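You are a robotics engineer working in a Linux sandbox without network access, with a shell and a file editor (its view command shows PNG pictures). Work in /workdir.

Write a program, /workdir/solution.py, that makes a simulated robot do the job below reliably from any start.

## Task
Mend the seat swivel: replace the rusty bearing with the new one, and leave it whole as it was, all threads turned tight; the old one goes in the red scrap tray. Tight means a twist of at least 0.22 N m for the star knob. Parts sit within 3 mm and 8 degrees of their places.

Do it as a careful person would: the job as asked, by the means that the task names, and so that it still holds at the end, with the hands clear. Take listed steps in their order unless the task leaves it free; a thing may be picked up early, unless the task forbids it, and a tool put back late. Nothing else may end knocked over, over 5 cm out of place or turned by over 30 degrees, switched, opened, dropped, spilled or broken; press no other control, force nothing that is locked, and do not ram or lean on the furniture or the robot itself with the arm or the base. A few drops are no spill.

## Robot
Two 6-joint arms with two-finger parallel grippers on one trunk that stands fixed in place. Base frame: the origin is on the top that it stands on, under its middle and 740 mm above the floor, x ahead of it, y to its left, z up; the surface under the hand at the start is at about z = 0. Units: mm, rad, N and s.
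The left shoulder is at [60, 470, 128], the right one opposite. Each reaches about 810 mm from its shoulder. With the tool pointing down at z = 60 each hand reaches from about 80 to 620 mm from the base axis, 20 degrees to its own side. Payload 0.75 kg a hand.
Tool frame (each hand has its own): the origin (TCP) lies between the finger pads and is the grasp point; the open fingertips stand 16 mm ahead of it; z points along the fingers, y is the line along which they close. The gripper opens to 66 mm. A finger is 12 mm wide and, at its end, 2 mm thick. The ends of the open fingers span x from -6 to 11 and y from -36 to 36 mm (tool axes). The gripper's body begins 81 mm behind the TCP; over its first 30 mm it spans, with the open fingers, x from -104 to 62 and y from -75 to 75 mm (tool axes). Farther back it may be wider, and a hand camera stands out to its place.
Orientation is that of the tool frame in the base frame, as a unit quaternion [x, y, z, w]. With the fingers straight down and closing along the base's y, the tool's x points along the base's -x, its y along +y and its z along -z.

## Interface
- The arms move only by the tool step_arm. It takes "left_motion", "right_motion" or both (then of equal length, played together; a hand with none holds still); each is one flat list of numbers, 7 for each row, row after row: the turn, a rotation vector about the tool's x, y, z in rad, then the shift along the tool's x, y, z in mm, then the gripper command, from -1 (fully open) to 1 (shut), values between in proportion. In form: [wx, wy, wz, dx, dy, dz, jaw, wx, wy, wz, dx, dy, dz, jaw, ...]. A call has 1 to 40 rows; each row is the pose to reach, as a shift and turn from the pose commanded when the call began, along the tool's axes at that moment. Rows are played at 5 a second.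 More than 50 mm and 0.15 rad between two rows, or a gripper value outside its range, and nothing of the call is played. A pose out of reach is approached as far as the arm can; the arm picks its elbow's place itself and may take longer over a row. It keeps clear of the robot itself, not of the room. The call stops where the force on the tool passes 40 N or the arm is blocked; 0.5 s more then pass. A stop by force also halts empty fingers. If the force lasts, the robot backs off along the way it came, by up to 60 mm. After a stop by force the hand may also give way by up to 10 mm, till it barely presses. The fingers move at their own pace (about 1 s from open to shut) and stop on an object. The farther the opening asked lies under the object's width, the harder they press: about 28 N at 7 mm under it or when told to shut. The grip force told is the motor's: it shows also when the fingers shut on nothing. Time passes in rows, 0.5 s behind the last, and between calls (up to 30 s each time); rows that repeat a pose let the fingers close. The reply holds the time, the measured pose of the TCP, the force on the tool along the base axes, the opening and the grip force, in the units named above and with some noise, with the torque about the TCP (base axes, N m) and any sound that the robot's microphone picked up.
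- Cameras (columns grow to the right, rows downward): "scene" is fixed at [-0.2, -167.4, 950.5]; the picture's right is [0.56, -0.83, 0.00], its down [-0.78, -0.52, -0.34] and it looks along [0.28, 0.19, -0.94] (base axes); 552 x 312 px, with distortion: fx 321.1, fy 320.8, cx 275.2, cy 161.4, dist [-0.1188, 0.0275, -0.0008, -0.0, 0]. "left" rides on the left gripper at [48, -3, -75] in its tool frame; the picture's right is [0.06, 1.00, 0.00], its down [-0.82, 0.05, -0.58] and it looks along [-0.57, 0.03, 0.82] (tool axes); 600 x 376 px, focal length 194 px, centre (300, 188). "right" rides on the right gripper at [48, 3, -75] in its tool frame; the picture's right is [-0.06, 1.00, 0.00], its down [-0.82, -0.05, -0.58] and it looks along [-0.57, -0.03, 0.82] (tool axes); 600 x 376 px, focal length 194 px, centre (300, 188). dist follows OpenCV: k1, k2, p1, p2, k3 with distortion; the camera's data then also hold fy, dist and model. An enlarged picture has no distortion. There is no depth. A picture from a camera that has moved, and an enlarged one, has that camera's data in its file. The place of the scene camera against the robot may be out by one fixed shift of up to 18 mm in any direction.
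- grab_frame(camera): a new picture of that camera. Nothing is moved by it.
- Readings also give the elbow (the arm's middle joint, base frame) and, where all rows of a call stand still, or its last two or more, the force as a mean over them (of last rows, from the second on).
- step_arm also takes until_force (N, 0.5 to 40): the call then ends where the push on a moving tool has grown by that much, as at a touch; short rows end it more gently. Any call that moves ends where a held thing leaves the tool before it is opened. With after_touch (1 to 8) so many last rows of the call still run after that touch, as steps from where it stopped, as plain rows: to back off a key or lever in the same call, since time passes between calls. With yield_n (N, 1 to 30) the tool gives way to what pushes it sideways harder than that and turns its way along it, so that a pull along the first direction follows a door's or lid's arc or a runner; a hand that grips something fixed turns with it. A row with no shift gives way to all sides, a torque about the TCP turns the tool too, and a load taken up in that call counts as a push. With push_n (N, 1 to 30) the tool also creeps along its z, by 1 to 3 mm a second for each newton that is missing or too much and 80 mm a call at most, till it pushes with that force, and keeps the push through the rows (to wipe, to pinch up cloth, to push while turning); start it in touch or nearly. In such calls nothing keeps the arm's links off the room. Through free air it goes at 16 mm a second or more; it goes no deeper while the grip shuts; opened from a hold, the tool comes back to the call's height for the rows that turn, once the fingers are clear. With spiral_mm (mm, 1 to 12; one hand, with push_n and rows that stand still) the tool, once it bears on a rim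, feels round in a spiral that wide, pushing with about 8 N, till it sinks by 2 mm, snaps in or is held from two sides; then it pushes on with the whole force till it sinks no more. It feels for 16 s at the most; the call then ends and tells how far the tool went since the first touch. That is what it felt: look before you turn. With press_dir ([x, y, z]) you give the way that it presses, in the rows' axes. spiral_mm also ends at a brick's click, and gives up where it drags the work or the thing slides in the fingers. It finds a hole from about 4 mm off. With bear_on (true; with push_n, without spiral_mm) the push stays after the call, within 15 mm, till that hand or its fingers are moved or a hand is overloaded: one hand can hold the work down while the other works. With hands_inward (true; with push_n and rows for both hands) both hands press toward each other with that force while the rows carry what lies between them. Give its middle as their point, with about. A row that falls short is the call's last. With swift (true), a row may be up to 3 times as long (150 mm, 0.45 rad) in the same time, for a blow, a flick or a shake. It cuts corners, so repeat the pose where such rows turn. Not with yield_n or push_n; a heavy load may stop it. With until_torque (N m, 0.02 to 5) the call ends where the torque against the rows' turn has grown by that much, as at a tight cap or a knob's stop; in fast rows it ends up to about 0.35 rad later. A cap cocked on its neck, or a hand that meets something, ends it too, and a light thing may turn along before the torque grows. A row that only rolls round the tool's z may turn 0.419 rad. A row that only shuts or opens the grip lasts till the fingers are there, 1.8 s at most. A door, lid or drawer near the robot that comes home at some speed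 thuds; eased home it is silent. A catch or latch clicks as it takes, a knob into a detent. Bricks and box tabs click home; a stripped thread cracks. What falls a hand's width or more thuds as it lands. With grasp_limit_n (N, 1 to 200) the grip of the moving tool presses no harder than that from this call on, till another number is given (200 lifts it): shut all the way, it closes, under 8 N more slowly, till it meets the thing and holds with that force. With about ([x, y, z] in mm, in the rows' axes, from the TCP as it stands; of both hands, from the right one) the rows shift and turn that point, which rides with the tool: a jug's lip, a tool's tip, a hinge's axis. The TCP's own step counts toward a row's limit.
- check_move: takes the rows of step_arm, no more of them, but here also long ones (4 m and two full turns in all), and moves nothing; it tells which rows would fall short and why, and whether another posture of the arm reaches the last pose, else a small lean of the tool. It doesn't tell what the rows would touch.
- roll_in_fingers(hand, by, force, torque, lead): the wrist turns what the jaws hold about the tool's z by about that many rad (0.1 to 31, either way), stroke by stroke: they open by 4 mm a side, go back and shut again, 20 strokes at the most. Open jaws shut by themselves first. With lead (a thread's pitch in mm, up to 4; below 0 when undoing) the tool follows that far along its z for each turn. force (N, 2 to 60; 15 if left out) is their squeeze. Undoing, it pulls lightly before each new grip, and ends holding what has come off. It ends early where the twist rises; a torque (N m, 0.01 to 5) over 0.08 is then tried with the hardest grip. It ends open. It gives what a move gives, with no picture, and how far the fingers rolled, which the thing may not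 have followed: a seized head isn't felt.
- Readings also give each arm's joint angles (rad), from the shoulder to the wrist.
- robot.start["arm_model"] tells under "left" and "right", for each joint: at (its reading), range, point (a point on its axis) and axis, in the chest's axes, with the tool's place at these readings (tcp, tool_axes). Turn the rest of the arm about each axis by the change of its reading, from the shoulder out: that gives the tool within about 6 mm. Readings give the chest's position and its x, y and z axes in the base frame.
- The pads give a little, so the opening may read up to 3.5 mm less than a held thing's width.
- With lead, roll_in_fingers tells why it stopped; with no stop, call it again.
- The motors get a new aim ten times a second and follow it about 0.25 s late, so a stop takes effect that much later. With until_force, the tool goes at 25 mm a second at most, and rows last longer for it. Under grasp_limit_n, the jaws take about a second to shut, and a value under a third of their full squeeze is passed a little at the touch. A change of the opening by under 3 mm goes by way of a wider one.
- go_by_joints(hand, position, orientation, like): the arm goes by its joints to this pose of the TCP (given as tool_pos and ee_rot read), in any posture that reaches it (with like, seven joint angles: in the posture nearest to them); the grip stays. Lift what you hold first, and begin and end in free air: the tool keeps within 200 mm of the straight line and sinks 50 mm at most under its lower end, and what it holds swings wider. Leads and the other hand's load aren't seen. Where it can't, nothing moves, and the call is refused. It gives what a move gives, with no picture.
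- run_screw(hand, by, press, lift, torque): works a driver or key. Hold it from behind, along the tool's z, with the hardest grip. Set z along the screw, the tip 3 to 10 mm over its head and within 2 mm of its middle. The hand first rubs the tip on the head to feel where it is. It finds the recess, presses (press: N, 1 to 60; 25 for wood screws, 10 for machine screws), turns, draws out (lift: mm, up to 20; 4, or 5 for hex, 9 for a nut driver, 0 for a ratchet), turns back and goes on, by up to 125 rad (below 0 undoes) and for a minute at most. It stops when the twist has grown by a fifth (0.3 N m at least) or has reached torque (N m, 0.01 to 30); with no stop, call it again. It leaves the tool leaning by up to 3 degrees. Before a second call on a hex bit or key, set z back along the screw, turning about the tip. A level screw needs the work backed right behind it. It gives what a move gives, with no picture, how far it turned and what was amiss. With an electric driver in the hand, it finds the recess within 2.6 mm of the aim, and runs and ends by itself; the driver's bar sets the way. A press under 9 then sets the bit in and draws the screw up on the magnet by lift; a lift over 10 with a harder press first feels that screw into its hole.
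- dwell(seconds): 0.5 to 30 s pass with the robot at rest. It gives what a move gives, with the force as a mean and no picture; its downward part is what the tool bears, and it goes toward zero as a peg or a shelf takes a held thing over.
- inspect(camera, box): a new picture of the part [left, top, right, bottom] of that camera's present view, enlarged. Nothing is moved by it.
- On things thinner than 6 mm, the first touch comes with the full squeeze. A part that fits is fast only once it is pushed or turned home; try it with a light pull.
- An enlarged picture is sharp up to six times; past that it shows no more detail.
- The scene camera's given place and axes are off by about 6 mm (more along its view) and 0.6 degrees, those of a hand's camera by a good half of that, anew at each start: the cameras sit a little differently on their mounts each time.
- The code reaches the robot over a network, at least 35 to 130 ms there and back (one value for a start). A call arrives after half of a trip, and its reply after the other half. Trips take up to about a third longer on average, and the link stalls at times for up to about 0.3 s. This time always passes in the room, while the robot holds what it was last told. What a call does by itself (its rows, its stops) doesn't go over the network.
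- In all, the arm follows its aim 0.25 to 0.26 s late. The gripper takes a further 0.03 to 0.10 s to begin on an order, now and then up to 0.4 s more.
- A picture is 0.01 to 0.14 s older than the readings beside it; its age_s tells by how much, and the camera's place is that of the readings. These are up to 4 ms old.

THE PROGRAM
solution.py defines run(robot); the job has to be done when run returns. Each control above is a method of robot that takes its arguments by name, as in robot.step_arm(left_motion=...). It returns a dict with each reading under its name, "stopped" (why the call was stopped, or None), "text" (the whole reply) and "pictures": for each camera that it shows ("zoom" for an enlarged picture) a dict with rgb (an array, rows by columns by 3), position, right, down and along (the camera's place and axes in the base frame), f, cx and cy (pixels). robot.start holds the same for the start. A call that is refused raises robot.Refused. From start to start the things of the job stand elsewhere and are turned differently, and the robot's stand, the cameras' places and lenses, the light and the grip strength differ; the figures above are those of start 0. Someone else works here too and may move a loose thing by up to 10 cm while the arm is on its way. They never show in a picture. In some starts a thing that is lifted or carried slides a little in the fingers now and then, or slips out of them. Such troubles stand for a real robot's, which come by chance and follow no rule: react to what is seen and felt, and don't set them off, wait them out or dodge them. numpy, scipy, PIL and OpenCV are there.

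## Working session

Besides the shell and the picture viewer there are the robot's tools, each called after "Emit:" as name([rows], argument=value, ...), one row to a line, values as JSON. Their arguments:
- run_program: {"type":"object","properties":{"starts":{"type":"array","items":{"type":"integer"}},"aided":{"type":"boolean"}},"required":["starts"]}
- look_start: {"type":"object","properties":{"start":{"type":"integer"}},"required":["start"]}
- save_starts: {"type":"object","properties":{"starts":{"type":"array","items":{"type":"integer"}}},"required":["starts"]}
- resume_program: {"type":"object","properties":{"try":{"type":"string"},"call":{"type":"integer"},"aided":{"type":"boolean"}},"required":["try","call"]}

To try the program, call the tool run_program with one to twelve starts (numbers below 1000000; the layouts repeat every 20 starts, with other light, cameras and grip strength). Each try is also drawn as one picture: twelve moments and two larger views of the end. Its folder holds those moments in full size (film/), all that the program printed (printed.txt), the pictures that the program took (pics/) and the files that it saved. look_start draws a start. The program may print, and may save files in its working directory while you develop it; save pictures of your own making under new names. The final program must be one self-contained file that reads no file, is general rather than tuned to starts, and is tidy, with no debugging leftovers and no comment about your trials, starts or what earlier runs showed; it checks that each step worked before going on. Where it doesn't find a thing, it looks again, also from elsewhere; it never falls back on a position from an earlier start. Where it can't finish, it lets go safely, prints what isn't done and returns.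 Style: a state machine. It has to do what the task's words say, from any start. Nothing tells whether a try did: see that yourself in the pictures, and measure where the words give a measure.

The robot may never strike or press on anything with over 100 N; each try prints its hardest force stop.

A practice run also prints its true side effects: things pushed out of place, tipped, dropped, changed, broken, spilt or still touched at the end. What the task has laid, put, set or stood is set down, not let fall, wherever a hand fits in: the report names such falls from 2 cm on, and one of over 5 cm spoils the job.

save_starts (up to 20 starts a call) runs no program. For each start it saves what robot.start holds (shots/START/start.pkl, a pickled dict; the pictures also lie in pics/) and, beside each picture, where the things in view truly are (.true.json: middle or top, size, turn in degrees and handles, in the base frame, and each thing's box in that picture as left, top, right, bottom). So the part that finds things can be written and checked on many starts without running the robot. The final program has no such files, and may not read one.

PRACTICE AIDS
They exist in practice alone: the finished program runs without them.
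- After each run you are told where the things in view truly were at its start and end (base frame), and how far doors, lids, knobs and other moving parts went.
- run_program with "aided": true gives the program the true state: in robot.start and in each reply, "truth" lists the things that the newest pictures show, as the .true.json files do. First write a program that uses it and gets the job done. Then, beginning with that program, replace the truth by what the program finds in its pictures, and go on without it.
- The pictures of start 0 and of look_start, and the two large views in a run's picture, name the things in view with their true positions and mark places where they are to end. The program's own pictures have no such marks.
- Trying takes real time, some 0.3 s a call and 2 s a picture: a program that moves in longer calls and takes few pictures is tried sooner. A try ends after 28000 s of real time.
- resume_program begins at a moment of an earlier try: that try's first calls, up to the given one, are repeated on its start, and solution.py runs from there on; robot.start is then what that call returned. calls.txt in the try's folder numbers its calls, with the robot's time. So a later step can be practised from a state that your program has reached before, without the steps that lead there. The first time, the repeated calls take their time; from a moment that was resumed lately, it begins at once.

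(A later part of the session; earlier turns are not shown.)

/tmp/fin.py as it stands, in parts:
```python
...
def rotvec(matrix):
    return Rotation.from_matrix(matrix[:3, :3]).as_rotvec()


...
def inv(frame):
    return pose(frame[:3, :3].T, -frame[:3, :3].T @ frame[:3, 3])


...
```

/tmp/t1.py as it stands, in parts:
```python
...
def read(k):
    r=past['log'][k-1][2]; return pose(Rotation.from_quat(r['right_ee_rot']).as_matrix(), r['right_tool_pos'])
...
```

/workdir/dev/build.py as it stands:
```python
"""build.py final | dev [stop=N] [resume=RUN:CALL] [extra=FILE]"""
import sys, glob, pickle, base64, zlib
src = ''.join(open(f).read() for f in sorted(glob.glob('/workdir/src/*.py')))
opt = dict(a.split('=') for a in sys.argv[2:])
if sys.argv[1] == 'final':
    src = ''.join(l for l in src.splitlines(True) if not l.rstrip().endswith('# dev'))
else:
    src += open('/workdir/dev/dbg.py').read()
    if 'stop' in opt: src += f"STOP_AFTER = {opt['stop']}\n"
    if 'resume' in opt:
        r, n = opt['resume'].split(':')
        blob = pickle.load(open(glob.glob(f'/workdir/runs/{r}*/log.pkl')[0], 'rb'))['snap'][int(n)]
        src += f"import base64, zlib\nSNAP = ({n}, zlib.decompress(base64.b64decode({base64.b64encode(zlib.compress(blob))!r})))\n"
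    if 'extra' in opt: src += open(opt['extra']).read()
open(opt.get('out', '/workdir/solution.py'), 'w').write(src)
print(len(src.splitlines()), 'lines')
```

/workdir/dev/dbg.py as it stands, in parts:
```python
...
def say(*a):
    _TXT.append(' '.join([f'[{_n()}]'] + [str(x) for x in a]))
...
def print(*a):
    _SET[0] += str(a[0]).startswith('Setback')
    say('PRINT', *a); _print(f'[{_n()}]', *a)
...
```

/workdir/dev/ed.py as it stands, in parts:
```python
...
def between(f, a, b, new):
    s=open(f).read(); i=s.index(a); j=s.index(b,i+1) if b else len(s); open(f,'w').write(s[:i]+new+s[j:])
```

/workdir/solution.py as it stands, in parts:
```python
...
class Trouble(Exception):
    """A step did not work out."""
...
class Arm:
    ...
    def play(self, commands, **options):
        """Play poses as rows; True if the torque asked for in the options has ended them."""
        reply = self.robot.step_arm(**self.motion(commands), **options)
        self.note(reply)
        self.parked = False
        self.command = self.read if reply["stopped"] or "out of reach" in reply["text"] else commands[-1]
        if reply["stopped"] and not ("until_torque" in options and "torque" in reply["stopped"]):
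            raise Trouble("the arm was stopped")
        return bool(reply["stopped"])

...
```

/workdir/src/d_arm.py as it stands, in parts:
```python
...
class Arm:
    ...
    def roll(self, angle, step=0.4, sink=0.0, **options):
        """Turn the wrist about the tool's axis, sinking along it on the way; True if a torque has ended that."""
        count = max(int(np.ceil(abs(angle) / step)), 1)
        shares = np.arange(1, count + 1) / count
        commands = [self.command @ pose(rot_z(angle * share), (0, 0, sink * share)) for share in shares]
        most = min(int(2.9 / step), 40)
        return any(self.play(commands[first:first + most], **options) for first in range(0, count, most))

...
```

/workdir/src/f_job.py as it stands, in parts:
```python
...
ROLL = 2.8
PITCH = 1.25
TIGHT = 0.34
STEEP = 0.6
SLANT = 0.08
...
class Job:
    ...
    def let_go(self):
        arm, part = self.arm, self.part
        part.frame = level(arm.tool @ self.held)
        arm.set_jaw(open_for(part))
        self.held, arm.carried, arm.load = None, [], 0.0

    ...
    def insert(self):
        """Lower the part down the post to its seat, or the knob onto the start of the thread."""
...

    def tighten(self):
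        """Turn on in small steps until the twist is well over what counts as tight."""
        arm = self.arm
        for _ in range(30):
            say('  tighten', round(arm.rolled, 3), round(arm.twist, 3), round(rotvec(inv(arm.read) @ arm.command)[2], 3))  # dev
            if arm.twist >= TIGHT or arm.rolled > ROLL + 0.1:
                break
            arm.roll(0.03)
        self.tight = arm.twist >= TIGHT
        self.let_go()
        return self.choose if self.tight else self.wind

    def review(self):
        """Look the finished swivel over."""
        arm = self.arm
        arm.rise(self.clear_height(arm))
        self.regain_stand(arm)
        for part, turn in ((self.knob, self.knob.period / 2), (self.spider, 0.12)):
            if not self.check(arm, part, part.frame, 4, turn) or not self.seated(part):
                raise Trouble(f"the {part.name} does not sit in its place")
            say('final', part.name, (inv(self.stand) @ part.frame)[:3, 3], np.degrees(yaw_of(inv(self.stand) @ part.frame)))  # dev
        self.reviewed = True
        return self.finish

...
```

```bash
cd /workdir; python - <<'E'
import glob, numpy as np
np.set_printoptions(precision=3, suppress=True, linewidth=200)
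S=[]
for d in sorted(glob.glob('runs/02[4-9]_*')+glob.glob('runs/03[0-9]_*')):
    try: t=np.array([[float(x) for x in l.split()[2:5]] for l in open(d+'/say.txt') if ']   tighten' in l])
    except: continue
    if len(t): S.append((d,t))
A=np.concatenate([t[2:] for d,t in S]); k=np.polyfit(A[:,2],A[:,1],1); print('fit',k,np.std(A[:,1]-np.polyval(k,A[:,2])), 'ratio', A[:,1].sum()/A[:,2].sum())
m=np.array([t[-3:,1].mean() for d,t in S]); print(np.percentile(m,[0,5,25,50,75,95,100]))
for j in range(1,8): 
    v=np.array([t[j] - [t[0,0],0,0] for d,t in S if len(t)>j]); print(j,len(v),v.mean(0),v.std(0))
E
grep -A12 "STATE review" runs/025_start57/say.txt | cut -c1-150;  grep -A12 "STATE review" runs/025_start69/say.txt | cut -c1-150
```

```text
fit [ 5.839 -0.008] 0.036719650438721406 ratio 5.692460837219048
[0.093 0.241 0.309 0.324 0.341 0.35  0.363]
1 81 [-0.001  0.092  0.031] [0.001 0.041 0.001]
2 81 [0.013 0.254 0.047] [0.005 0.032 0.005]
3 78 [0.039 0.289 0.051] [0.005 0.031 0.004]
4 74 [0.067 0.307 0.054] [0.004 0.027 0.004]
5 68 [0.094 0.337 0.057] [0.004 0.035 0.004]
6 40 [0.12  0.356 0.06 ] [0.004 0.033 0.004]
7 8 [0.15  0.348 0.06 ] [0.009 0.071 0.011]
[505] STATE review star knob post right t 722.5
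[509]   see stand 199/204=0.98
[509] sight right innov [-0.5   0.54 -0.09] [1.59 0.93 1.08] left [1.47 1.14 0.82] J6 0.02
[510]   see star knob 208/225=0.92 z 110.8 tint [ 0.   -0.08] off [-0.23  1.03  0.37] [ 0.74 -0.11 11.81]
[510] final star knob [ -0.71  -0.8  110.77] 130.26180083535579
[511]   see spider 313/334=0.94 z 71.2 tint [0.18 0.08] off [ 0.43  0.32 -0.67] [-0.3   0.02 -0.05]
[511] final spider [ 0.45  1.19 71.16] -0.43100516351206497
[511] STATE finish star knob post right t 727.3
[513] PRINT The swivel is mended.
[513] PRINT real 629 cpu 44 sim 732.0 pics 112
[535] STATE review star knob post left t 773.8
[540]   see stand 198/210=0.94
[540] sight left innov [ 0.68  0.6  -0.  ] [ 1.24 -2.16  0.49] left [ 1.3  -1.31  0.4 ] J6 -0.03
[541]   see star knob 87/233=0.37 z 111.6 tint [ 0.01 -0.05] off [ 5.82 -1.16  1.24] [0.55 0.41 2.8 ]
[541] PRINT Setback: the star knob does not sit in its place
[541] STATE recover star knob post left t 779.0
[541] STATE take_stock star knob post left t 779.0
[543]   see stand 206/236=0.87
[543] sight left innov [ 0.42  0.79 -0.12] [ 2.51 -1.12  0.45] left [ 1.56 -1.04  0.32] J6 -0.02
[544]   see star knob 200/215=0.93 z 110.9 tint [ 0.   -0.09] off [ 0.38 -0.37 -1.55] [ 0.1  -1.14 24.75]
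[544] STATE choose star knob post left t 780.4
[544] STATE review star knob post left t 780.4
[546]   see stand 200/210=0.95
[546] sight left innov [0.55 0.41 0.05] [ 1.23 -1.29  0.27] left [ 1.07 -1.08  0.25] J6 -0.01
[547]   see star knob 204/220=0.93 z 111.2 tint [-0.   -0.09] off [0.32 0.11 0.25] [-0.04 -0.92  0.2 ]
[547] final star knob [ -0.32   0.55 111.2 ] 157.76830876537804
[548]   see spider 323/337=0.96 z 72.3 tint [0.19 0.09] off [ 0.29 -0.47  0.62] [ 0.57  0.65 -0.03]
[548] final spider [ 0.19 -0.67 72.32] 0.08839902358257368
[548] STATE finish star knob post left t 782.3
[550] PRINT The swivel is mended.
[550] PRINT real 716 cpu 49 sim 787.2 pics 122
```

```bash
cd /workdir; python - <<'E'
import sys; sys.path.insert(0,'dev'); from ed import *
between(F,"    def tighten(self):","    def review(self):",'''    def tighten(self):
        """Turn on in small steps until the twist, over three of them, is well above what counts as tight."""
        arm, twists = self.arm, [0.0, 0.0]
        while not self.tight and len(twists) < 32 and arm.rolled < ROLL + 0.1:
            arm.roll(0.03)
            twists.append(arm.twist)
            self.tight = bool(np.mean(twists[-3:]) >= TIGHT)
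            say('  tighten', round(arm.rolled, 3), round(arm.twist, 3), round(rotvec(inv(arm.read) @ arm.command)[2], 3))  # dev
        self.let_go()
        return self.choose if self.tight else self.wind

''')
sub(F,"TIGHT = 0.34\n","TIGHT = 0.315\n")
E
grep -n "self.tight" src/f_job.py; python dev/build.py dev stop=8
```

```text
44:        self.scrapped = self.tight = self.jammed = self.reviewed = False
76:                + ["the star knob is not tight"] * (not self.tight)
310:        elif not self.tight:
541:        self.tight = False
666:                return self.tighten
681:        while not self.tight and len(twists) < 32 and arm.rolled < ROLL + 0.1:
684:            self.tight = bool(np.mean(twists[-3:]) >= TIGHT)
687:        return self.choose if self.tight else self.wind
1952 lines
```

Emit:
run_program(starts=[134,136,138,139,140,141,142,143,144,147,149,151])

```text
start 134: the program ran to its end; ended at 784 s after 541 calls; force stops 0; side effects: none; picture: runs/043_start134/film.png
truly, at the start (base frame, mm): new bearing middle [308.0, 147.0, 8.0], turned 9.0 degrees; seat spider middle [349.0, -11.0, 86.0], turned -90.0 degrees; brass collar middle [349.0, -11.0, 105.0], turned -90.0 degrees; star knob middle [349.0, -12.0, 121.0], turned -90.0 degrees; rusty bearing middle [349.0, -11.0, 64.0], turned -90.0 degrees; scrap top [354.0, -272.0, 4.0], turned -105.0 degrees; swivel stand middle [349.0, -11.0, 60.0], turned -90.0 degrees; red scrap tray middle [354.0, -272.0, 15.0], turned -105.0 degrees; leaflet middle [623.0, -42.0, 133.0], turned -96.0 degrees
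truly, at the end (base frame, mm): new bearing middle [348.0, -11.0, 64.0], turned 4.0 degrees; seat spider middle [347.0, -10.0, 86.0], turned -89.0 degrees; brass collar middle [348.0, -11.0, 105.0], turned -55.0 degrees; star knob middle [349.0, -10.0, 121.0], turned 24.0 degrees; rusty bearing middle [358.0, -269.0, 12.0], turned -169.0 degrees; scrap top [355.0, -271.0, 4.0], turned -105.0 degrees; red scrap tray middle [355.0, -271.0, 15.0], turned -105.0 degrees; yellow duster middle [278.0, 478.0, 25.0], its own corners [[383.0, 517.0, 5.0], [330.0, 433.0, 29.0], [223.0, 416.0, 39.0], [223.0, 545.0, 61.0]], 21% lying open; cloth tub middle [389.0, 474.0, 40.0], turned -90.0 degrees; green cloth middle [478.0, 483.0, 34.0], its own corners [[509.0, 480.0, 5.0], [454.0, 398.0, 7.0], [545.0, 405.0, 53.0], [494.0, 580.0, 62.0]], 26% lying open; orange t-shirt middle [407.0, -629.0, 44.0], its own corners (two of the hem, then the upper outer ends) [[414.0, -723.0, 3.0], [388.0, -618.0, 2.0], [533.0, -709.0, 12.0], [347.0, -697.0, 1.0]], the middle of its top edge [438.0, -519.0, 4.0], 12% lying open; swivel stand middle [348.0, -10.0, 60.0], turned -89.0 degrees; yoke jig middle [657.0, -411.0, 59.0], turned -90.0 degrees
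[541] The swivel is mended.
[541] real 702 cpu 48 sim 784.4 pics 116

start 136: the program ran to its end; ended at 761 s after 515 calls; force stops 0; side effects: none; picture: runs/043_start136/film.png
truly, at the start (base frame, mm): new bearing middle [266.0, 201.0, 8.0], turned 63.0 degrees; seat spider middle [349.0, 39.0, 86.0], turned -90.0 degrees; brass collar middle [349.0, 39.0, 105.0], turned -90.0 degrees; star knob middle [349.0, 38.0, 121.0], turned -90.0 degrees; rusty bearing middle [349.0, 39.0, 64.0], turned -90.0 degrees; scrap top [384.0, -204.0, 4.0], turned -103.0 degrees; swivel stand middle [349.0, 39.0, 60.0], turned -90.0 degrees; red scrap tray middle [384.0, -204.0, 15.0], turned -103.0 degrees; leaflet middle [636.0, 77.0, 133.0], turned -94.0 degrees; yellow duster middle [278.0, 528.0, 25.0], its own corners [[383.0, 567.0, 5.0], [331.0, 483.0, 29.0], [223.0, 466.0, 39.0], [223.0, 595.0, 61.0]], 21% lying open; cloth tub middle [389.0, 524.0, 40.0], turned -90.0 degrees
truly, at the end (base frame, mm): new bearing middle [349.0, 39.0, 64.0], turned 54.0 degrees; seat spider middle [349.0, 38.0, 86.0], turned -90.0 degrees; brass collar middle [349.0, 38.0, 105.0], turned -76.0 degrees; star knob middle [350.0, 40.0, 121.0], turned 55.0 degrees; rusty bearing middle [384.0, -208.0, 12.0], turned -166.0 degrees; scrap top [381.0, -212.0, 4.0], turned -103.0 degrees; red scrap tray middle [381.0, -212.0, 15.0], turned -103.0 degrees; yellow duster middle [278.0, 528.0, 25.0], its own corners [[383.0, 567.0, 5.0], [331.0, 483.0, 29.0], [223.0, 466.0, 39.0], [223.0, 595.0, 61.0]], 21% lying open; cloth tub middle [389.0, 524.0, 40.0], turned -90.0 degrees; orange t-shirt middle [406.0, -579.0, 44.0], its own corners (two of the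 hem, then the upper outer ends) [[414.0, -673.0, 3.0], [388.0, -569.0, 2.0], [533.0, -660.0, 12.0], [347.0, -647.0, 1.0]], the middle of its top edge [438.0, -469.0, 4.0], 12% lying open; swivel stand middle [349.0, 39.0, 60.0], turned -90.0 degrees; green cloth middle [478.0, 533.0, 34.0], its own corners [[509.0, 529.0, 5.0], [455.0, 448.0, 7.0], [545.0, 455.0, 53.0], [495.0, 630.0, 62.0]], 26% lying open; yoke jig middle [657.0, -361.0, 59.0], turned -90.0 degrees
[515] The swivel is mended.
[515] real 690 cpu 45 sim 761.4 pics 118

start 138: the program ran to its end; ended at 823 s after 530 calls; force stops 0; side effects: none; picture: runs/043_start138/film.png
truly, at the start (base frame, mm): new bearing middle [210.0, 144.0, 8.0], turned -44.0 degrees; seat spider middle [349.0, -11.0, 86.0], turned -90.0 degrees; brass collar middle [349.0, -11.0, 105.0], turned -90.0 degrees; star knob middle [349.0, -12.0, 121.0], turned -90.0 degrees; rusty bearing middle [349.0, -11.0, 64.0], turned -90.0 degrees; scrap top [316.0, -258.0, 4.0], turned -108.0 degrees; swivel stand middle [349.0, -11.0, 60.0], turned -90.0 degrees; red scrap tray middle [316.0, -258.0, 15.0], turned -108.0 degrees; leaflet middle [614.0, -7.0, 133.0], turned -84.0 degrees
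truly, at the end (base frame, mm): new bearing middle [349.0, -12.0, 64.0], turned -42.0 degrees; seat spider middle [350.0, -11.0, 86.0], turned -90.0 degrees; brass collar middle [349.0, -11.0, 105.0], turned -100.0 degrees; star knob middle [350.0, -10.0, 121.0], turned 33.0 degrees; rusty bearing middle [317.0, -257.0, 12.0], turned -165.0 degrees; scrap top [316.0, -258.0, 4.0], turned -108.0 degrees; red scrap tray middle [316.0, -258.0, 15.0], turned -108.0 degrees; yellow duster middle [278.0, 478.0, 25.0], its own corners [[383.0, 517.0, 5.0], [331.0, 433.0, 29.0], [223.0, 416.0, 39.0], [223.0, 545.0, 61.0]], 21% lying open; cloth tub middle [389.0, 474.0, 40.0], turned -90.0 degrees; green cloth middle [478.0, 483.0, 34.0], its own corners [[509.0, 479.0, 5.0], [455.0, 398.0, 7.0], [545.0, 405.0, 53.0], [495.0, 580.0, 62.0]], 26% lying open; swivel stand middle [349.0, -11.0, 60.0], turned -90.0 degrees; orange t-shirt middle [406.0, -629.0, 44.0], its own corners (two of the hem, then the upper outer ends) [[414.0, -723.0, 3.0], [388.0, -619.0, 2.0], [533.0, -710.0, 12.0], [347.0, -697.0, 1.0]], the middle of its top edge [438.0, -519.0, 4.0], 12% lying open
[530] The swivel is mended.
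[530] real 726 cpu 48 sim 822.5 pics 114

start 139: the program ran to its end; ended at 741 s after 482 calls; force stops 0; side effects: none; picture: runs/043_start139/film.png
truly, at the start (base frame, mm): new bearing middle [345.0, 180.0, 8.0], turned -180.0 degrees; seat spider middle [349.0, 39.0, 86.0], turned -90.0 degrees; brass collar middle [349.0, 39.0, 105.0], turned -90.0 degrees; star knob middle [349.0, 38.0, 121.0], turned -90.0 degrees; rusty bearing middle [349.0, 39.0, 64.0], turned -90.0 degrees; scrap top [343.0, -190.0, 4.0], turned -60.0 degrees; red scrap tray middle [343.0, -190.0, 15.0], turned -60.0 degrees; swivel stand middle [349.0, 39.0, 60.0], turned -90.0 degrees; leaflet middle [645.0, 44.0, 133.0], turned -88.0 degrees
truly, at the end (base frame, mm): new bearing middle [349.0, 38.0, 64.0], turned 169.0 degrees; seat spider middle [349.0, 38.0, 86.0], turned -90.0 degrees; brass collar middle [349.0, 38.0, 105.0], turned -79.0 degrees; star knob middle [350.0, 40.0, 121.0], turned 50.0 degrees; rusty bearing middle [344.0, -187.0, 12.0], turned -133.0 degrees; scrap top [343.0, -190.0, 4.0], turned -60.0 degrees; red scrap tray middle [343.0, -190.0, 15.0], turned -60.0 degrees; yellow duster middle [278.0, 528.0, 25.0], its own corners [[383.0, 567.0, 5.0], [331.0, 483.0, 29.0], [223.0, 466.0, 39.0], [223.0, 595.0, 61.0]], 21% lying open; cloth tub middle [389.0, 524.0, 40.0], turned -90.0 degrees; orange t-shirt middle [406.0, -579.0, 44.0], its own corners (two of the hem, then the upper outer ends) [[414.0, -673.0, 3.0], [388.0, -569.0, 2.0], [533.0, -660.0, 12.0], [347.0, -647.0, 1.0]], the middle of its top edge [438.0, -469.0, 4.0], 12% lying open; swivel stand middle [349.0, 39.0, 60.0], turned -90.0 degrees; green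 cloth middle [478.0, 533.0, 34.0], its own corners [[509.0, 529.0, 5.0], [455.0, 448.0, 7.0], [545.0, 455.0, 53.0], [495.0, 630.0, 62.0]], 26% lying open; yoke jig middle [657.0, -361.0, 59.0], turned -90.0 degrees
[195] Setback: the arm was stopped
[482] The swivel is mended.
[482] real 690 cpu 53 sim 740.5 pics 118

start 140: the program ran to its end; ended at 841 s after 540 calls; force stops 0; side effects: none; picture: runs/043_start140/film.png
truly, at the start (base frame, mm): new bearing middle [274.0, 179.0, 8.0], turned -180.0 degrees; seat spider middle [349.0, -11.0, 86.0], turned -90.0 degrees; brass collar middle [349.0, -11.0, 105.0], turned -90.0 degrees; star knob middle [349.0, -12.0, 121.0], turned -90.0 degrees; rusty bearing middle [349.0, -11.0, 64.0], turned -90.0 degrees; scrap top [315.0, -278.0, 4.0], turned -117.0 degrees; swivel stand middle [349.0, -11.0, 60.0], turned -90.0 degrees; red scrap tray middle [315.0, -278.0, 15.0], turned -117.0 degrees; leaflet middle [645.0, -19.0, 133.0], turned -88.0 degrees
truly, at the end (base frame, mm): new bearing middle [350.0, -12.0, 64.0], turned 177.0 degrees; seat spider middle [350.0, -11.0, 86.0], turned -90.0 degrees; brass collar middle [350.0, -12.0, 105.0], turned -56.0 degrees; star knob middle [351.0, -11.0, 121.0], turned 17.0 degrees; rusty bearing middle [314.0, -282.0, 12.0], turned -142.0 degrees; scrap top [316.0, -278.0, 4.0], turned -117.0 degrees; red scrap tray middle [316.0, -278.0, 15.0], turned -117.0 degrees; yellow duster middle [278.0, 478.0, 25.0], its own corners [[383.0, 517.0, 5.0], [330.0, 433.0, 29.0], [223.0, 416.0, 39.0], [223.0, 545.0, 61.0]], 21% lying open; cloth tub middle [389.0, 474.0, 40.0], turned -90.0 degrees; green cloth middle [478.0, 483.0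, 34.0], its own corners [[509.0, 480.0, 5.0], [454.0, 398.0, 7.0], [545.0, 405.0, 53.0], [494.0, 580.0, 62.0]], 26% lying open; orange t-shirt middle [407.0, -629.0, 44.0], its own corners (two of the hem, then the upper outer ends) [[414.0, -723.0, 3.0], [388.0, -618.0, 2.0], [533.0, -709.0, 12.0], [347.0, -697.0, 1.0]], the middle of its top edge [438.0, -519.0, 4.0], 12% lying open; swivel stand middle [349.0, -11.0, 60.0], turned -90.0 degrees
[308] Setback: the arm was stopped
[540] The swivel is mended.
[540] real 781 cpu 61 sim 840.7 pics 117

start 141: the program ran to its end; ended at 757 s after 540 calls; force stops 0; side effects: none; picture: runs/043_start141/film.png
truly, at the start (base frame, mm): new bearing middle [434.0, 145.0, 8.0], turned -83.0 degrees; seat spider middle [349.0, -11.0, 86.0], turned -90.0 degrees; brass collar middle [349.0, -11.0, 105.0], turned -90.0 degrees; star knob middle [349.0, -12.0, 121.0], turned -90.0 degrees; rusty bearing middle [349.0, -11.0, 64.0], turned -90.0 degrees; scrap top [368.0, -249.0, 4.0], turned -93.0 degrees; swivel stand middle [349.0, -11.0, 60.0], turned -90.0 degrees; red scrap tray middle [368.0, -249.0, 15.0], turned -93.0 degrees; leaflet middle [639.0, 8.0, 133.0], turned -89.0 degrees
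truly, at the end (base frame, mm): new bearing middle [349.0, -12.0, 64.0], turned -103.0 degrees; seat spider middle [350.0, -10.0, 86.0], turned -90.0 degrees; brass collar middle [349.0, -10.0, 105.0], turned -98.0 degrees; star knob middle [350.0, -10.0, 121.0], turned 16.0 degrees; rusty bearing middle [377.0, -248.0, 12.0], turned -112.0 degrees; scrap top [368.0, -249.0, 4.0], turned -93.0 degrees; red scrap tray middle [368.0, -249.0, 15.0], turned -93.0 degrees; yellow duster middle [278.0, 478.0, 25.0], its own corners [[383.0, 517.0, 5.0], [330.0, 433.0, 29.0], [223.0, 416.0, 39.0], [223.0, 545.0, 61.0]], 21% lying open; cloth tub middle [389.0, 474.0, 40.0], turned -90.0 degrees; green cloth middle [478.0, 483.0, 34.0], its own corners [[509.0, 480.0, 5.0], [454.0, 398.0, 7.0], [545.0, 405.0, 53.0], [494.0, 580.0, 62.0]], 26% lying open; orange t-shirt middle [407.0, -629.0, 44.0], its own corners (two of the hem, then the upper outer ends) [[414.0, -723.0, 3.0], [388.0, -618.0, 2.0], [533.0, -709.0, 12.0], [347.0, -697.0, 1.0]], the middle of its top edge [438.0, -519.0, 4.0], 12% lying open; swivel stand middle [349.0, -11.0, 60.0], turned -90.0 degrees
[540] The swivel is mended.
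[540] real 703 cpu 48 sim 756.8 pics 130

start 142: the program ran to its end; ended at 844 s after 553 calls; force stops 0; side effects: none; picture: runs/043_start142/film.png
truly, at the start (base frame, mm): new bearing middle [216.0, 119.0, 8.0], turned 134.0 degrees; seat spider middle [349.0, -11.0, 86.0], turned -90.0 degrees; brass collar middle [349.0, -11.0, 105.0], turned -90.0 degrees; star knob middle [349.0, -12.0, 121.0], turned -90.0 degrees; rusty bearing middle [349.0, -11.0, 64.0], turned -90.0 degrees; scrap top [334.0, -232.0, 4.0], turned -107.0 degrees; swivel stand middle [349.0, -11.0, 60.0], turned -90.0 degrees; red scrap tray middle [334.0, -232.0, 15.0], turned -107.0 degrees; leaflet middle [616.0, 7.0, 133.0], turned -89.0 degrees
truly, at the end (base frame, mm): new bearing middle [350.0, -11.0, 64.0], turned 139.0 degrees; seat spider middle [349.0, -10.0, 86.0], turned -90.0 degrees; brass collar middle [349.0, -10.0, 105.0], turned -127.0 degrees; star knob middle [350.0, -10.0, 121.0], turned 23.0 degrees; rusty bearing middle [337.0, -231.0, 12.0], turned -134.0 degrees; scrap top [334.0, -232.0, 4.0], turned -107.0 degrees; red scrap tray middle [334.0, -232.0, 15.0], turned -107.0 degrees; yellow duster middle [278.0, 478.0, 25.0], its own corners [[383.0, 517.0, 5.0], [331.0, 433.0, 29.0], [223.0, 416.0, 39.0], [223.0, 545.0, 61.0]], 21% lying open; cloth tub middle [389.0, 474.0, 40.0], turned -90.0 degrees; green cloth middle [478.0, 483.0, 34.0], its own corners [[509.0, 479.0, 5.0], [455.0, 398.0, 7.0], [545.0, 405.0, 53.0], [495.0, 580.0, 62.0]], 26% lying open; orange t-shirt middle [406.0, -629.0, 44.0], its own corners (two of the hem, then the upper outer ends) [[414.0, -723.0, 3.0], [388.0, -619.0, 2.0], [533.0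, -710.0, 12.0], [347.0, -697.0, 1.0]], the middle of its top edge [438.0, -519.0, 4.0], 12% lying open; swivel stand middle [349.0, -11.0, 60.0], turned -90.0 degrees; yoke jig middle [657.0, -411.0, 59.0], turned -90.0 degrees
[199] Setback: the arm was stopped
[217] Setback: the arm was stopped
[553] The swivel is mended.
[553] real 772 cpu 72 sim 843.8 pics 122

start 143: the program ran to its end; ended at 921 s after 610 calls; force stops 0; side effects: none; picture: runs/043_start143/film.png
truly, at the start (base frame, mm): new bearing middle [429.0, 223.0, 8.0], turned -4.0 degrees; seat spider middle [349.0, -11.0, 86.0], turned -90.0 degrees; brass collar middle [349.0, -11.0, 105.0], turned -90.0 degrees; star knob middle [349.0, -12.0, 121.0], turned -90.0 degrees; rusty bearing middle [349.0, -11.0, 64.0], turned -90.0 degrees; scrap top [316.0, -256.0, 4.0], turned -65.0 degrees; swivel stand middle [349.0, -11.0, 60.0], turned -90.0 degrees; red scrap tray middle [316.0, -256.0, 15.0], turned -65.0 degrees; leaflet middle [631.0, 23.0, 133.0], turned -88.0 degrees
truly, at the end (base frame, mm): new bearing middle [349.0, -11.0, 64.0], turned -29.0 degrees; seat spider middle [350.0, -11.0, 86.0], turned -90.0 degrees; brass collar middle [350.0, -10.0, 105.0], turned -96.0 degrees; star knob middle [350.0, -10.0, 121.0], turned 22.0 degrees; rusty bearing middle [319.0, -248.0, 12.0], turned -159.0 degrees; scrap top [316.0, -256.0, 4.0], turned -65.0 degrees; red scrap tray middle [316.0, -256.0, 15.0], turned -65.0 degrees; cloth tub middle [389.0, 474.0, 40.0], turned -90.0 degrees; orange t-shirt middle [407.0, -629.0, 44.0], its own corners (two of the hem, then the upper outer ends) [[414.0, -723.0, 3.0], [388.0, -618.0, 2.0], [533.0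, -709.0, 12.0], [347.0, -697.0, 1.0]], the middle of its top edge [438.0, -519.0, 4.0], 12% lying open; swivel stand middle [349.0, -11.0, 60.0], turned -90.0 degrees; yoke jig middle [657.0, -411.0, 59.0], turned -90.0 degrees
[366] Setback: the arm was stopped
[610] The swivel is mended.
[610] real 814 cpu 53 sim 920.7 pics 130

start 144: the program ran to its end; ended at 760 s after 559 calls; force stops 0; side effects: none; picture: runs/043_start144/film.png
truly, at the start (base frame, mm): new bearing middle [225.0, 12.0, 8.0], turned 80.0 degrees; seat spider middle [349.0, -11.0, 86.0], turned -90.0 degrees; brass collar middle [349.0, -11.0, 105.0], turned -90.0 degrees; star knob middle [349.0, -12.0, 121.0], turned -90.0 degrees; rusty bearing middle [349.0, -11.0, 64.0], turned -90.0 degrees; scrap top [387.0, -242.0, 4.0], turned -64.0 degrees; red scrap tray middle [387.0, -242.0, 15.0], turned -64.0 degrees; swivel stand middle [349.0, -11.0, 60.0], turned -90.0 degrees; leaflet middle [628.0, -35.0, 133.0], turned -91.0 degrees; yoke jig middle [657.0, -411.0, 59.0], turned -90.0 degrees; orange t-shirt middle [406.0, -629.0, 44.0], its own corners (two of the hem, then the upper outer ends) [[414.0, -723.0, 3.0], [388.0, -619.0, 2.0], [533.0, -710.0, 12.0], [347.0, -697.0, 1.0]], the middle of its top edge [438.0, -519.0, 4.0], 12% lying open
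truly, at the end (base frame, mm): new bearing middle [349.0, -10.0, 64.0], turned 68.0 degrees; seat spider middle [349.0, -11.0, 86.0], turned -90.0 degrees; brass collar middle [349.0, -11.0, 105.0], turned -102.0 degrees; star knob middle [350.0, -11.0, 121.0], turned 19.0 degrees; rusty bearing middle [388.0, -243.0, 12.0], turned -112.0 degrees; scrap top [388.0, -241.0, 4.0], turned -64.0 degrees; yellow duster middle [278.0, 478.0, 25.0], its own corners [[383.0, 517.0, 5.0], [331.0, 433.0, 29.0], [223.0, 416.0, 39.0], [223.0, 545.0, 61.0]], 21% lying open; red scrap tray middle [388.0, -241.0, 15.0], turned -64.0 degrees; cloth tub middle [389.0, 474.0, 40.0], turned -90.0 degrees; green cloth middle [478.0, 483.0, 34.0], its own corners [[509.0, 479.0, 5.0], [455.0, 398.0, 7.0], [545.0, 405.0, 53.0], [495.0, 580.0, 62.0]], 26% lying open; swivel stand middle [349.0, -11.0, 60.0], turned -90.0 degrees; orange t-shirt middle [406.0, -629.0, 44.0], its own corners (two of the hem, then the upper outer ends) [[414.0, -723.0, 3.0], [388.0, -619.0, 2.0], [533.0, -710.0, 12.0], [347.0, -697.0, 1.0]], the middle of its top edge [438.0, -519.0, 4.0], 12% lying open
[559] The swivel is mended.
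[559] real 685 cpu 50 sim 759.9 pics 131

start 147: the program ran to its end; ended at 767 s after 528 calls; force stops 0; side effects: none; picture: runs/043_start147/film.png
truly, at the start (base frame, mm): new bearing middle [356.0, 173.0, 8.0], turned -56.0 degrees; seat spider middle [349.0, -11.0, 86.0], turned -90.0 degrees; brass collar middle [349.0, -11.0, 105.0], turned -90.0 degrees; star knob middle [349.0, -12.0, 121.0], turned -90.0 degrees; rusty bearing middle [349.0, -11.0, 64.0], turned -90.0 degrees; scrap top [384.0, -262.0, 4.0], turned -60.0 degrees; swivel stand middle [349.0, -11.0, 60.0], turned -90.0 degrees; red scrap tray middle [384.0, -262.0, 15.0], turned -60.0 degrees; leaflet middle [619.0, -31.0, 133.0], turned -85.0 degrees
truly, at the end (base frame, mm): new bearing middle [350.0, -12.0, 64.0], turned -71.0 degrees; seat spider middle [349.0, -11.0, 86.0], turned -91.0 degrees; brass collar middle [349.0, -11.0, 105.0], turned -101.0 degrees; star knob middle [350.0, -11.0, 121.0], turned 18.0 degrees; rusty bearing middle [383.0, -256.0, 12.0], turned -115.0 degrees; scrap top [384.0, -262.0, 4.0], turned -60.0 degrees; red scrap tray middle [384.0, -262.0, 15.0], turned -60.0 degrees; cloth tub middle [389.0, 474.0, 40.0], turned -90.0 degrees; green cloth middle [478.0, 483.0, 34.0], its own corners [[509.0, 479.0, 5.0], [455.0, 398.0, 7.0], [545.0, 405.0, 53.0], [495.0, 580.0, 62.0]], 26% lying open; orange t-shirt middle [406.0, -629.0, 44.0], its own corners (two of the hem, then the upper outer ends) [[414.0, -723.0, 3.0], [388.0, -619.0, 2.0], [533.0, -710.0, 12.0], [347.0, -697.0, 1.0]], the middle of its top edge [438.0, -519.0, 4.0], 12% lying open; swivel stand middle [349.0, -11.0, 60.0], turned -90.0 degrees
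[528] The swivel is mended.
[528] real 682 cpu 47 sim 766.6 pics 112

start 149: the program ran to its end; ended at 757 s after 524 calls; force stops 0; side effects: none; picture: runs/043_start149/film.png
truly, at the start (base frame, mm): new bearing middle [239.0, 138.0, 8.0], turned -140.0 degrees; seat spider middle [349.0, -11.0, 86.0], turned -90.0 degrees; brass collar middle [349.0, -11.0, 105.0], turned -90.0 degrees; star knob middle [349.0, -12.0, 121.0], turned -90.0 degrees; rusty bearing middle [349.0, -11.0, 64.0], turned -90.0 degrees; scrap top [318.0, -282.0, 4.0], turned -109.0 degrees; swivel stand middle [349.0, -11.0, 60.0], turned -90.0 degrees; red scrap tray middle [318.0, -282.0, 15.0], turned -109.0 degrees; leaflet middle [624.0, 12.0, 133.0], turned -92.0 degrees
truly, at the end (base frame, mm): new bearing middle [349.0, -12.0, 64.0], turned -136.0 degrees; seat spider middle [350.0, -11.0, 86.0], turned -90.0 degrees; brass collar middle [349.0, -11.0, 105.0], turned -64.0 degrees; star knob middle [350.0, -10.0, 121.0], turned 23.0 degrees; rusty bearing middle [319.0, -283.0, 12.0], turned -169.0 degrees; scrap top [318.0, -282.0, 4.0], turned -109.0 degrees; red scrap tray middle [318.0, -282.0, 15.0], turned -109.0 degrees; yellow duster middle [278.0, 478.0, 25.0], its own corners [[383.0, 517.0, 5.0], [331.0, 433.0, 29.0], [223.0, 416.0, 39.0], [223.0, 545.0, 61.0]], 21% lying open; cloth tub middle [389.0, 474.0, 40.0], turned -90.0 degrees; green cloth middle [478.0, 483.0, 34.0], its own corners [[509.0, 479.0, 5.0], [455.0, 398.0, 7.0], [545.0, 405.0, 53.0], [495.0, 580.0, 62.0]], 26% lying open; swivel stand middle [349.0, -11.0, 60.0], turned -90.0 degrees; orange t-shirt middle [406.0, -629.0, 44.0], its own corners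 (two of the hem, then the upper outer ends) [[414.0, -723.0, 3.0], [388.0, -619.0, 2.0], [533.0, -710.0, 12.0], [347.0, -697.0, 1.0]], the middle of its top edge [438.0, -519.0, 4.0], 12% lying open; yoke jig middle [657.0, -411.0, 59.0], turned -90.0 degrees
[524] The swivel is mended.
[524] real 696 cpu 47 sim 757.4 pics 116

start 151: the program ran to its end; ended at 842 s after 563 calls; force stops 0; side effects: none; picture: runs/043_start151/film.png
truly, at the start (base frame, mm): new bearing middle [246.0, 164.0, 8.0], turned -126.0 degrees; seat spider middle [349.0, -11.0, 86.0], turned -90.0 degrees; brass collar middle [349.0, -11.0, 105.0], turned -90.0 degrees; star knob middle [349.0, -12.0, 121.0], turned -90.0 degrees; rusty bearing middle [349.0, -11.0, 64.0], turned -90.0 degrees; scrap top [382.0, -239.0, 4.0], turned -74.0 degrees; red scrap tray middle [382.0, -239.0, 15.0], turned -74.0 degrees; swivel stand middle [349.0, -11.0, 60.0], turned -90.0 degrees; leaflet middle [622.0, -9.0, 133.0], turned -91.0 degrees; yellow duster middle [278.0, 478.0, 25.0], its own corners [[383.0, 517.0, 5.0], [330.0, 433.0, 29.0], [223.0, 416.0, 39.0], [223.0, 545.0, 61.0]], 21% lying open; cloth tub middle [389.0, 474.0, 40.0], turned -90.0 degrees
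truly, at the end (base frame, mm): new bearing middle [349.0, -11.0, 64.0], turned -126.0 degrees; seat spider middle [349.0, -10.0, 86.0], turned -90.0 degrees; brass collar middle [350.0, -11.0, 105.0], turned -72.0 degrees; star knob middle [350.0, -10.0, 121.0], turned 20.0 degrees; rusty bearing middle [377.0, -238.0, 12.0], turned -112.0 degrees; scrap top [382.0, -239.0, 4.0], turned -74.0 degrees; yellow duster middle [278.0, 478.0, 25.0], its own corners [[383.0, 517.0, 5.0], [330.0, 433.0, 29.0], [223.0, 416.0, 39.0], [223.0, 545.0, 61.0]], 21% lying open; red scrap tray middle [382.0, -239.0, 15.0], turned -74.0 degrees; cloth tub middle [389.0, 474.0, 40.0], turned -90.0 degrees; green cloth middle [478.0, 483.0, 34.0], its own corners [[509.0, 480.0, 5.0], [454.0, 398.0, 7.0], [545.0, 405.0, 53.0], [494.0, 580.0, 62.0]], 26% lying open; swivel stand middle [349.0, -11.0, 60.0], turned -90.0 degrees; orange t-shirt middle [407.0, -629.0, 44.0], its own corners (two of the hem, then the upper outer ends) [[414.0, -723.0, 3.0], [388.0, -618.0, 2.0], [533.0, -709.0, 12.0], [347.0, -697.0, 1.0]], the middle of its top edge [438.0, -519.0, 4.0], 12% lying open
[563] The swivel is mended.
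[563] real 745 cpu 53 sim 841.5 pics 133
```

```bash
cd /workdir; grep -c "leant\|hardest press\|crack" runs/043_*/say.txt | tr '\n' ' '; echo; grep -H ">> " runs/043_*/say.txt | grep -v "until_torque" | cut -c1-210; for d in runs/043_*; do echo -n "$d "; grep '\]   tighten' $d/say.txt | awk '{printf "%s/%s ", $4, $5}'; echo; done; for s in 139:195 140:308 142:199 142:217 143:366; do n=${s#*:}; awk -F'[][]' -v n=$n '$2>=n-3 && $2<=n+12' runs/043_start${s%:*}/say.txt | grep "STATE\|spotted\|plan" | cut -c1-130; echo; done
```

```text
runs/043_start134/say.txt:0 runs/043_start136/say.txt:0 runs/043_start138/say.txt:0 runs/043_start139/say.txt:0 runs/043_start140/say.txt:0 runs/043_start141/say.txt:0 runs/043_start142/say.txt:0 runs/043_start143/say.txt:0 runs/043_start144/say.txt:0 runs/043_start147/say.txt:0 runs/043_start149/say.txt:0 runs/043_start151/say.txt:0 
runs/043_start134/say.txt:[355]   >> check_move {} None | left hand would fall short: row 1, 2 (row 1: the arm would meet the other arm; short by 28.0 mm and 0.087 rad; another posture of the arm reaches the la
runs/043_start134/say.txt:[364]   >> check_move {} None | every row is in reach
runs/043_start134/say.txt:[367]   >> check_move {} None | every row is in reach
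runs/043_start134/say.txt:[407]   >> check_move {} None | every row is in reach
runs/043_start134/say.txt:[415]   >> check_move {} None | every row is in reach
runs/043_start134/say.txt:[418]   >> check_move {} None | every row is in reach
runs/043_start139/say.txt:[195]   >> step_arm {} stopped in row 9 (left hand): the held thing left the tool; the commanded pose is now the measured one | stopped in row 9 (left hand): the held thing left the to
runs/043_start140/say.txt:[308]   >> step_arm {} stopped in row 5 (right hand): the held thing left the tool; the commanded pose is now the measured one | stopped in row 5 (right hand): the held thing left the 
runs/043_start140/say.txt:[404]   >> check_move {} None | every row is in reach
runs/043_start140/say.txt:[411]   >> check_move {} None | every row is in reach
runs/043_start140/say.txt:[414]   >> check_move {} None | every row is in reach
runs/043_start141/say.txt:[402]   >> check_move {} None | every row is in reach
runs/043_start141/say.txt:[408]   >> check_move {} None | every row is in reach
runs/043_start141/say.txt:[411]   >> check_move {} None | every row is in reach
runs/043_start142/say.txt:[199]   >> step_arm {} stopped in row 8 (right hand): the held thing left the tool; the commanded pose is now the measured one | stopped in row 8 (right hand): the held thing left the 
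runs/043_start142/say.txt:[217]   >> step_arm {} stopped in row 8 (right hand): the held thing left the tool; the commanded pose is now the measured one | stopped in row 8 (right hand): the held thing left the 
runs/043_start142/say.txt:[420]   >> check_move {} None | every row is in reach
runs/043_start142/say.txt:[426]   >> check_move {} None | every row is in reach
runs/043_start142/say.txt:[429]   >> check_move {} None | every row is in reach
runs/043_start143/say.txt:[366]   >> step_arm {} stopped in row 8 (right hand): the held thing left the tool; the commanded pose is now the measured one | stopped in row 8 (right hand): the held thing left the 
runs/043_start144/say.txt:[392]   >> check_move {} None | every row is in reach
runs/043_start144/say.txt:[398]   >> check_move {} None | every row is in reach
runs/043_start144/say.txt:[401]   >> check_move {} None | every row is in reach
runs/043_start147/say.txt:[383]   >> check_move {} None | every row is in reach
runs/043_start147/say.txt:[388]   >> check_move {} None | every row is in reach
runs/043_start147/say.txt:[391]   >> check_move {} None | every row is in reach
runs/043_start134 0.146/0.03 0.244/0.046 0.27/0.045 0.324/0.049 0.354/0.055 
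runs/043_start136 0.029/0.032 0.249/0.044 0.273/0.05 0.265/0.054 0.308/0.057 0.387/0.064 
runs/043_start138 0.019/0.032 0.245/0.046 0.25/0.051 0.307/0.052 0.356/0.058 0.408/0.065 
runs/043_start139 0.09/0.031 0.272/0.054 0.301/0.058 0.311/0.06 0.374/0.066 
runs/043_start140 0.069/0.032 0.226/0.056 0.286/0.059 0.356/0.057 0.365/0.065 
runs/043_start141 0.069/0.03 0.252/0.05 0.261/0.054 0.3/0.055 0.359/0.055 0.351/0.062 
runs/043_start142 0.162/0.03 0.29/0.047 0.343/0.046 0.34/0.056 
runs/043_start143 0.078/0.033 0.268/0.053 0.289/0.053 0.338/0.054 0.345/0.059 
runs/043_start144 0.053/0.031 0.275/0.054 0.288/0.058 0.287/0.057 0.34/0.059 0.377/0.064 
runs/043_start147 0.077/0.031 0.246/0.045 0.254/0.053 0.287/0.054 0.313/0.06 0.385/0.062 
runs/043_start149 0.138/0.03 0.242/0.044 0.252/0.046 0.306/0.048 0.333/0.053 0.347/0.058 
runs/043_start151 0.052/0.033 0.265/0.06 0.324/0.068 0.433/0.068 
[194] STATE lay spider table left t 272.2
[195] STATE recover spider table left t 276.2
[198] STATE take_stock spider table left t 282.1
[199] spotted spider tip 0.0 [173.  193.9   3.2] slant 0.0 scrapped False
[199] STATE choose spider table left t 282.1
[199] plan rusty bearing tray strain 45.6 right 0.36 0.0
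[199] STATE approach rusty bearing tray right t 282.1

[307] STATE lift spider post right t 446.7
[308] STATE recover spider post right t 449.2
[311] STATE take_stock spider post right t 455.0
[312] spotted spider tip 0.0 [ 152.73 -148.84    3.37] slant 0.0 scrapped True
[312] STATE choose spider post right t 455.0
[312] plan spider post strain 2.2 right 0.14 0.01
[312] STATE approach spider post right t 455.0
[314] spotted spider tip 0.0 [ 153.09 -148.59    3.22] slant 0.0 scrapped True
[316] spotted spider tip 0.0 [ 153.77 -148.16    2.08] slant 0.0 scrapped True
[316] STATE grasp spider post right t 466.3

[198] STATE lift spider table right t 292.9
[199] STATE recover spider table right t 295.4
[201] STATE take_stock spider table right t 299.2
[205] STATE choose spider table right t 302.0
[205] plan spider table strain 6.4 right 0.14 0.48
[205] STATE approach spider table right t 302.0

[216] STATE lift spider table right t 321.2
[217] STATE recover spider table right t 323.5
[219] STATE take_stock spider table right t 327.3
[223] STATE choose spider table right t 330.1
[223] plan spider table strain 6.0 right 0.14 0.43
[223] STATE approach spider table right t 330.1

[365] STATE carry brass collar post right t 524.1
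[366] STATE recover brass collar post right t 526.3
[369] STATE take_stock brass collar post right t 531.3
[370] spotted brass collar tip 0.0 [161.51  58.83   0.  ] slant 0.0 scrapped True
[370] STATE choose brass collar post right t 531.3
[370] plan brass collar post strain 4.2 right 0.14 0.0
[370] STATE approach brass collar post right t 531.3
[372] spotted brass collar tip 0.0 [161.78  58.99   0.25] slant 0.0 scrapped True
[374] spotted brass collar tip 0.0 [161.78  58.88   0.16] slant 0.0 scrapped True
[374] STATE grasp brass collar post right t 535.4
[378] STATE lift brass collar post right t 542.5
```

```bash
cd /workdir; python - <<'E'
import sys; sys.path.insert(0,'dev'); from ed import *
sub(D,'raise Trouble("the arm was stopped")','raise Trouble(reply["stopped"])')
E
cp -r src dev/src_043; python dev/build.py final; awk 'length>120' solution.py; grep -nE "\b(say|show|enter|marked|_PIX)\b *\(|# dev|open\(|pickle|truth|trial|start [0-9]" solution.py; python -m pyflakes solution.py 2>&1 | head; python - <<'E'
import ast,re
src=open('/workdir/solution.py').read(); t=ast.parse(src)
names=[n.name for n in ast.walk(t) if isinstance(n,(ast.FunctionDef,ast.ClassDef))]+[x.id for n in t.body if isinstance(n,ast.Assign) for x in n.targets if isinstance(x,ast.Name)]
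print('unused:',[n for n in names if len(re.findall(r'\b'+n+r'\b',src))<2 and n!='run'])
import builtins, symtable
g=symtable.symtable(src,'s','exec'); top={s.get_name() for s in g.get_symbols() if s.is_assigned() or s.is_imported() or s.is_namespace()}
def walk(t):
    for s in t.get_symbols():
        if s.is_global() and s.is_referenced() and s.get_name() not in top and not hasattr(builtins,s.get_name()): print('undefined',t.get_name(),s.get_name())
        if t.get_type()=='function' and s.is_local() and s.is_assigned() and not s.is_referenced() and s.get_name()!='_' and not any(s.get_name() in [x.get_name() for x in c.get_symbols()] for c in t.get_children()): print('unused local',t.get_name(),s.get_name())
    for c in t.get_children(): walk(c)
walk(g)
E
grep -n "#" solution.py; tail -5 runs/043_start134/calls.txt | cut -c1-250; ls runs/043_start134 | grep -v "^f0" 
```

```text
1809 lines
python3.13: No module named pyflakes
unused: []
unused local block ways
unused local block middle
unused local skin line
unused local settle goal
unused local blobs labels
unused local places spot
unused local righting_strain turn
unused local aim turns
unused local aim yaw
19:# ---------------------------------------------------------------- geometry
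102:# ---------------------------------------------------------------- pictures and edge fitting
332:# ---------------------------------------------------------------- shapes of the things (mm, origin under their axis)
546:# ---------------------------------------------------------------- the arms
920:# ---------------------------------------------------------------- finding things
1056:# ---------------------------------------------------------------- the job
1102:    # ---- what is where
1132:    # ---- looking
1307:    # ---- moving about
1347:    # ---- planning
1461:    # ---- states
537 779.0 s inspect
538 779.2 s inspect
539 780.1 s inspect
540 783.4 s step_arm
541 784.4 s step_arm
calls.txt
film
film.png
log.pkl
pics
printed.txt
say.txt
solution.py
```

```bash
cd /workdir; md5sum solution.py; cp solution.py dev/final_044.py
```

```text
15989f22564df5038de6c075b31aa031  solution.py
```

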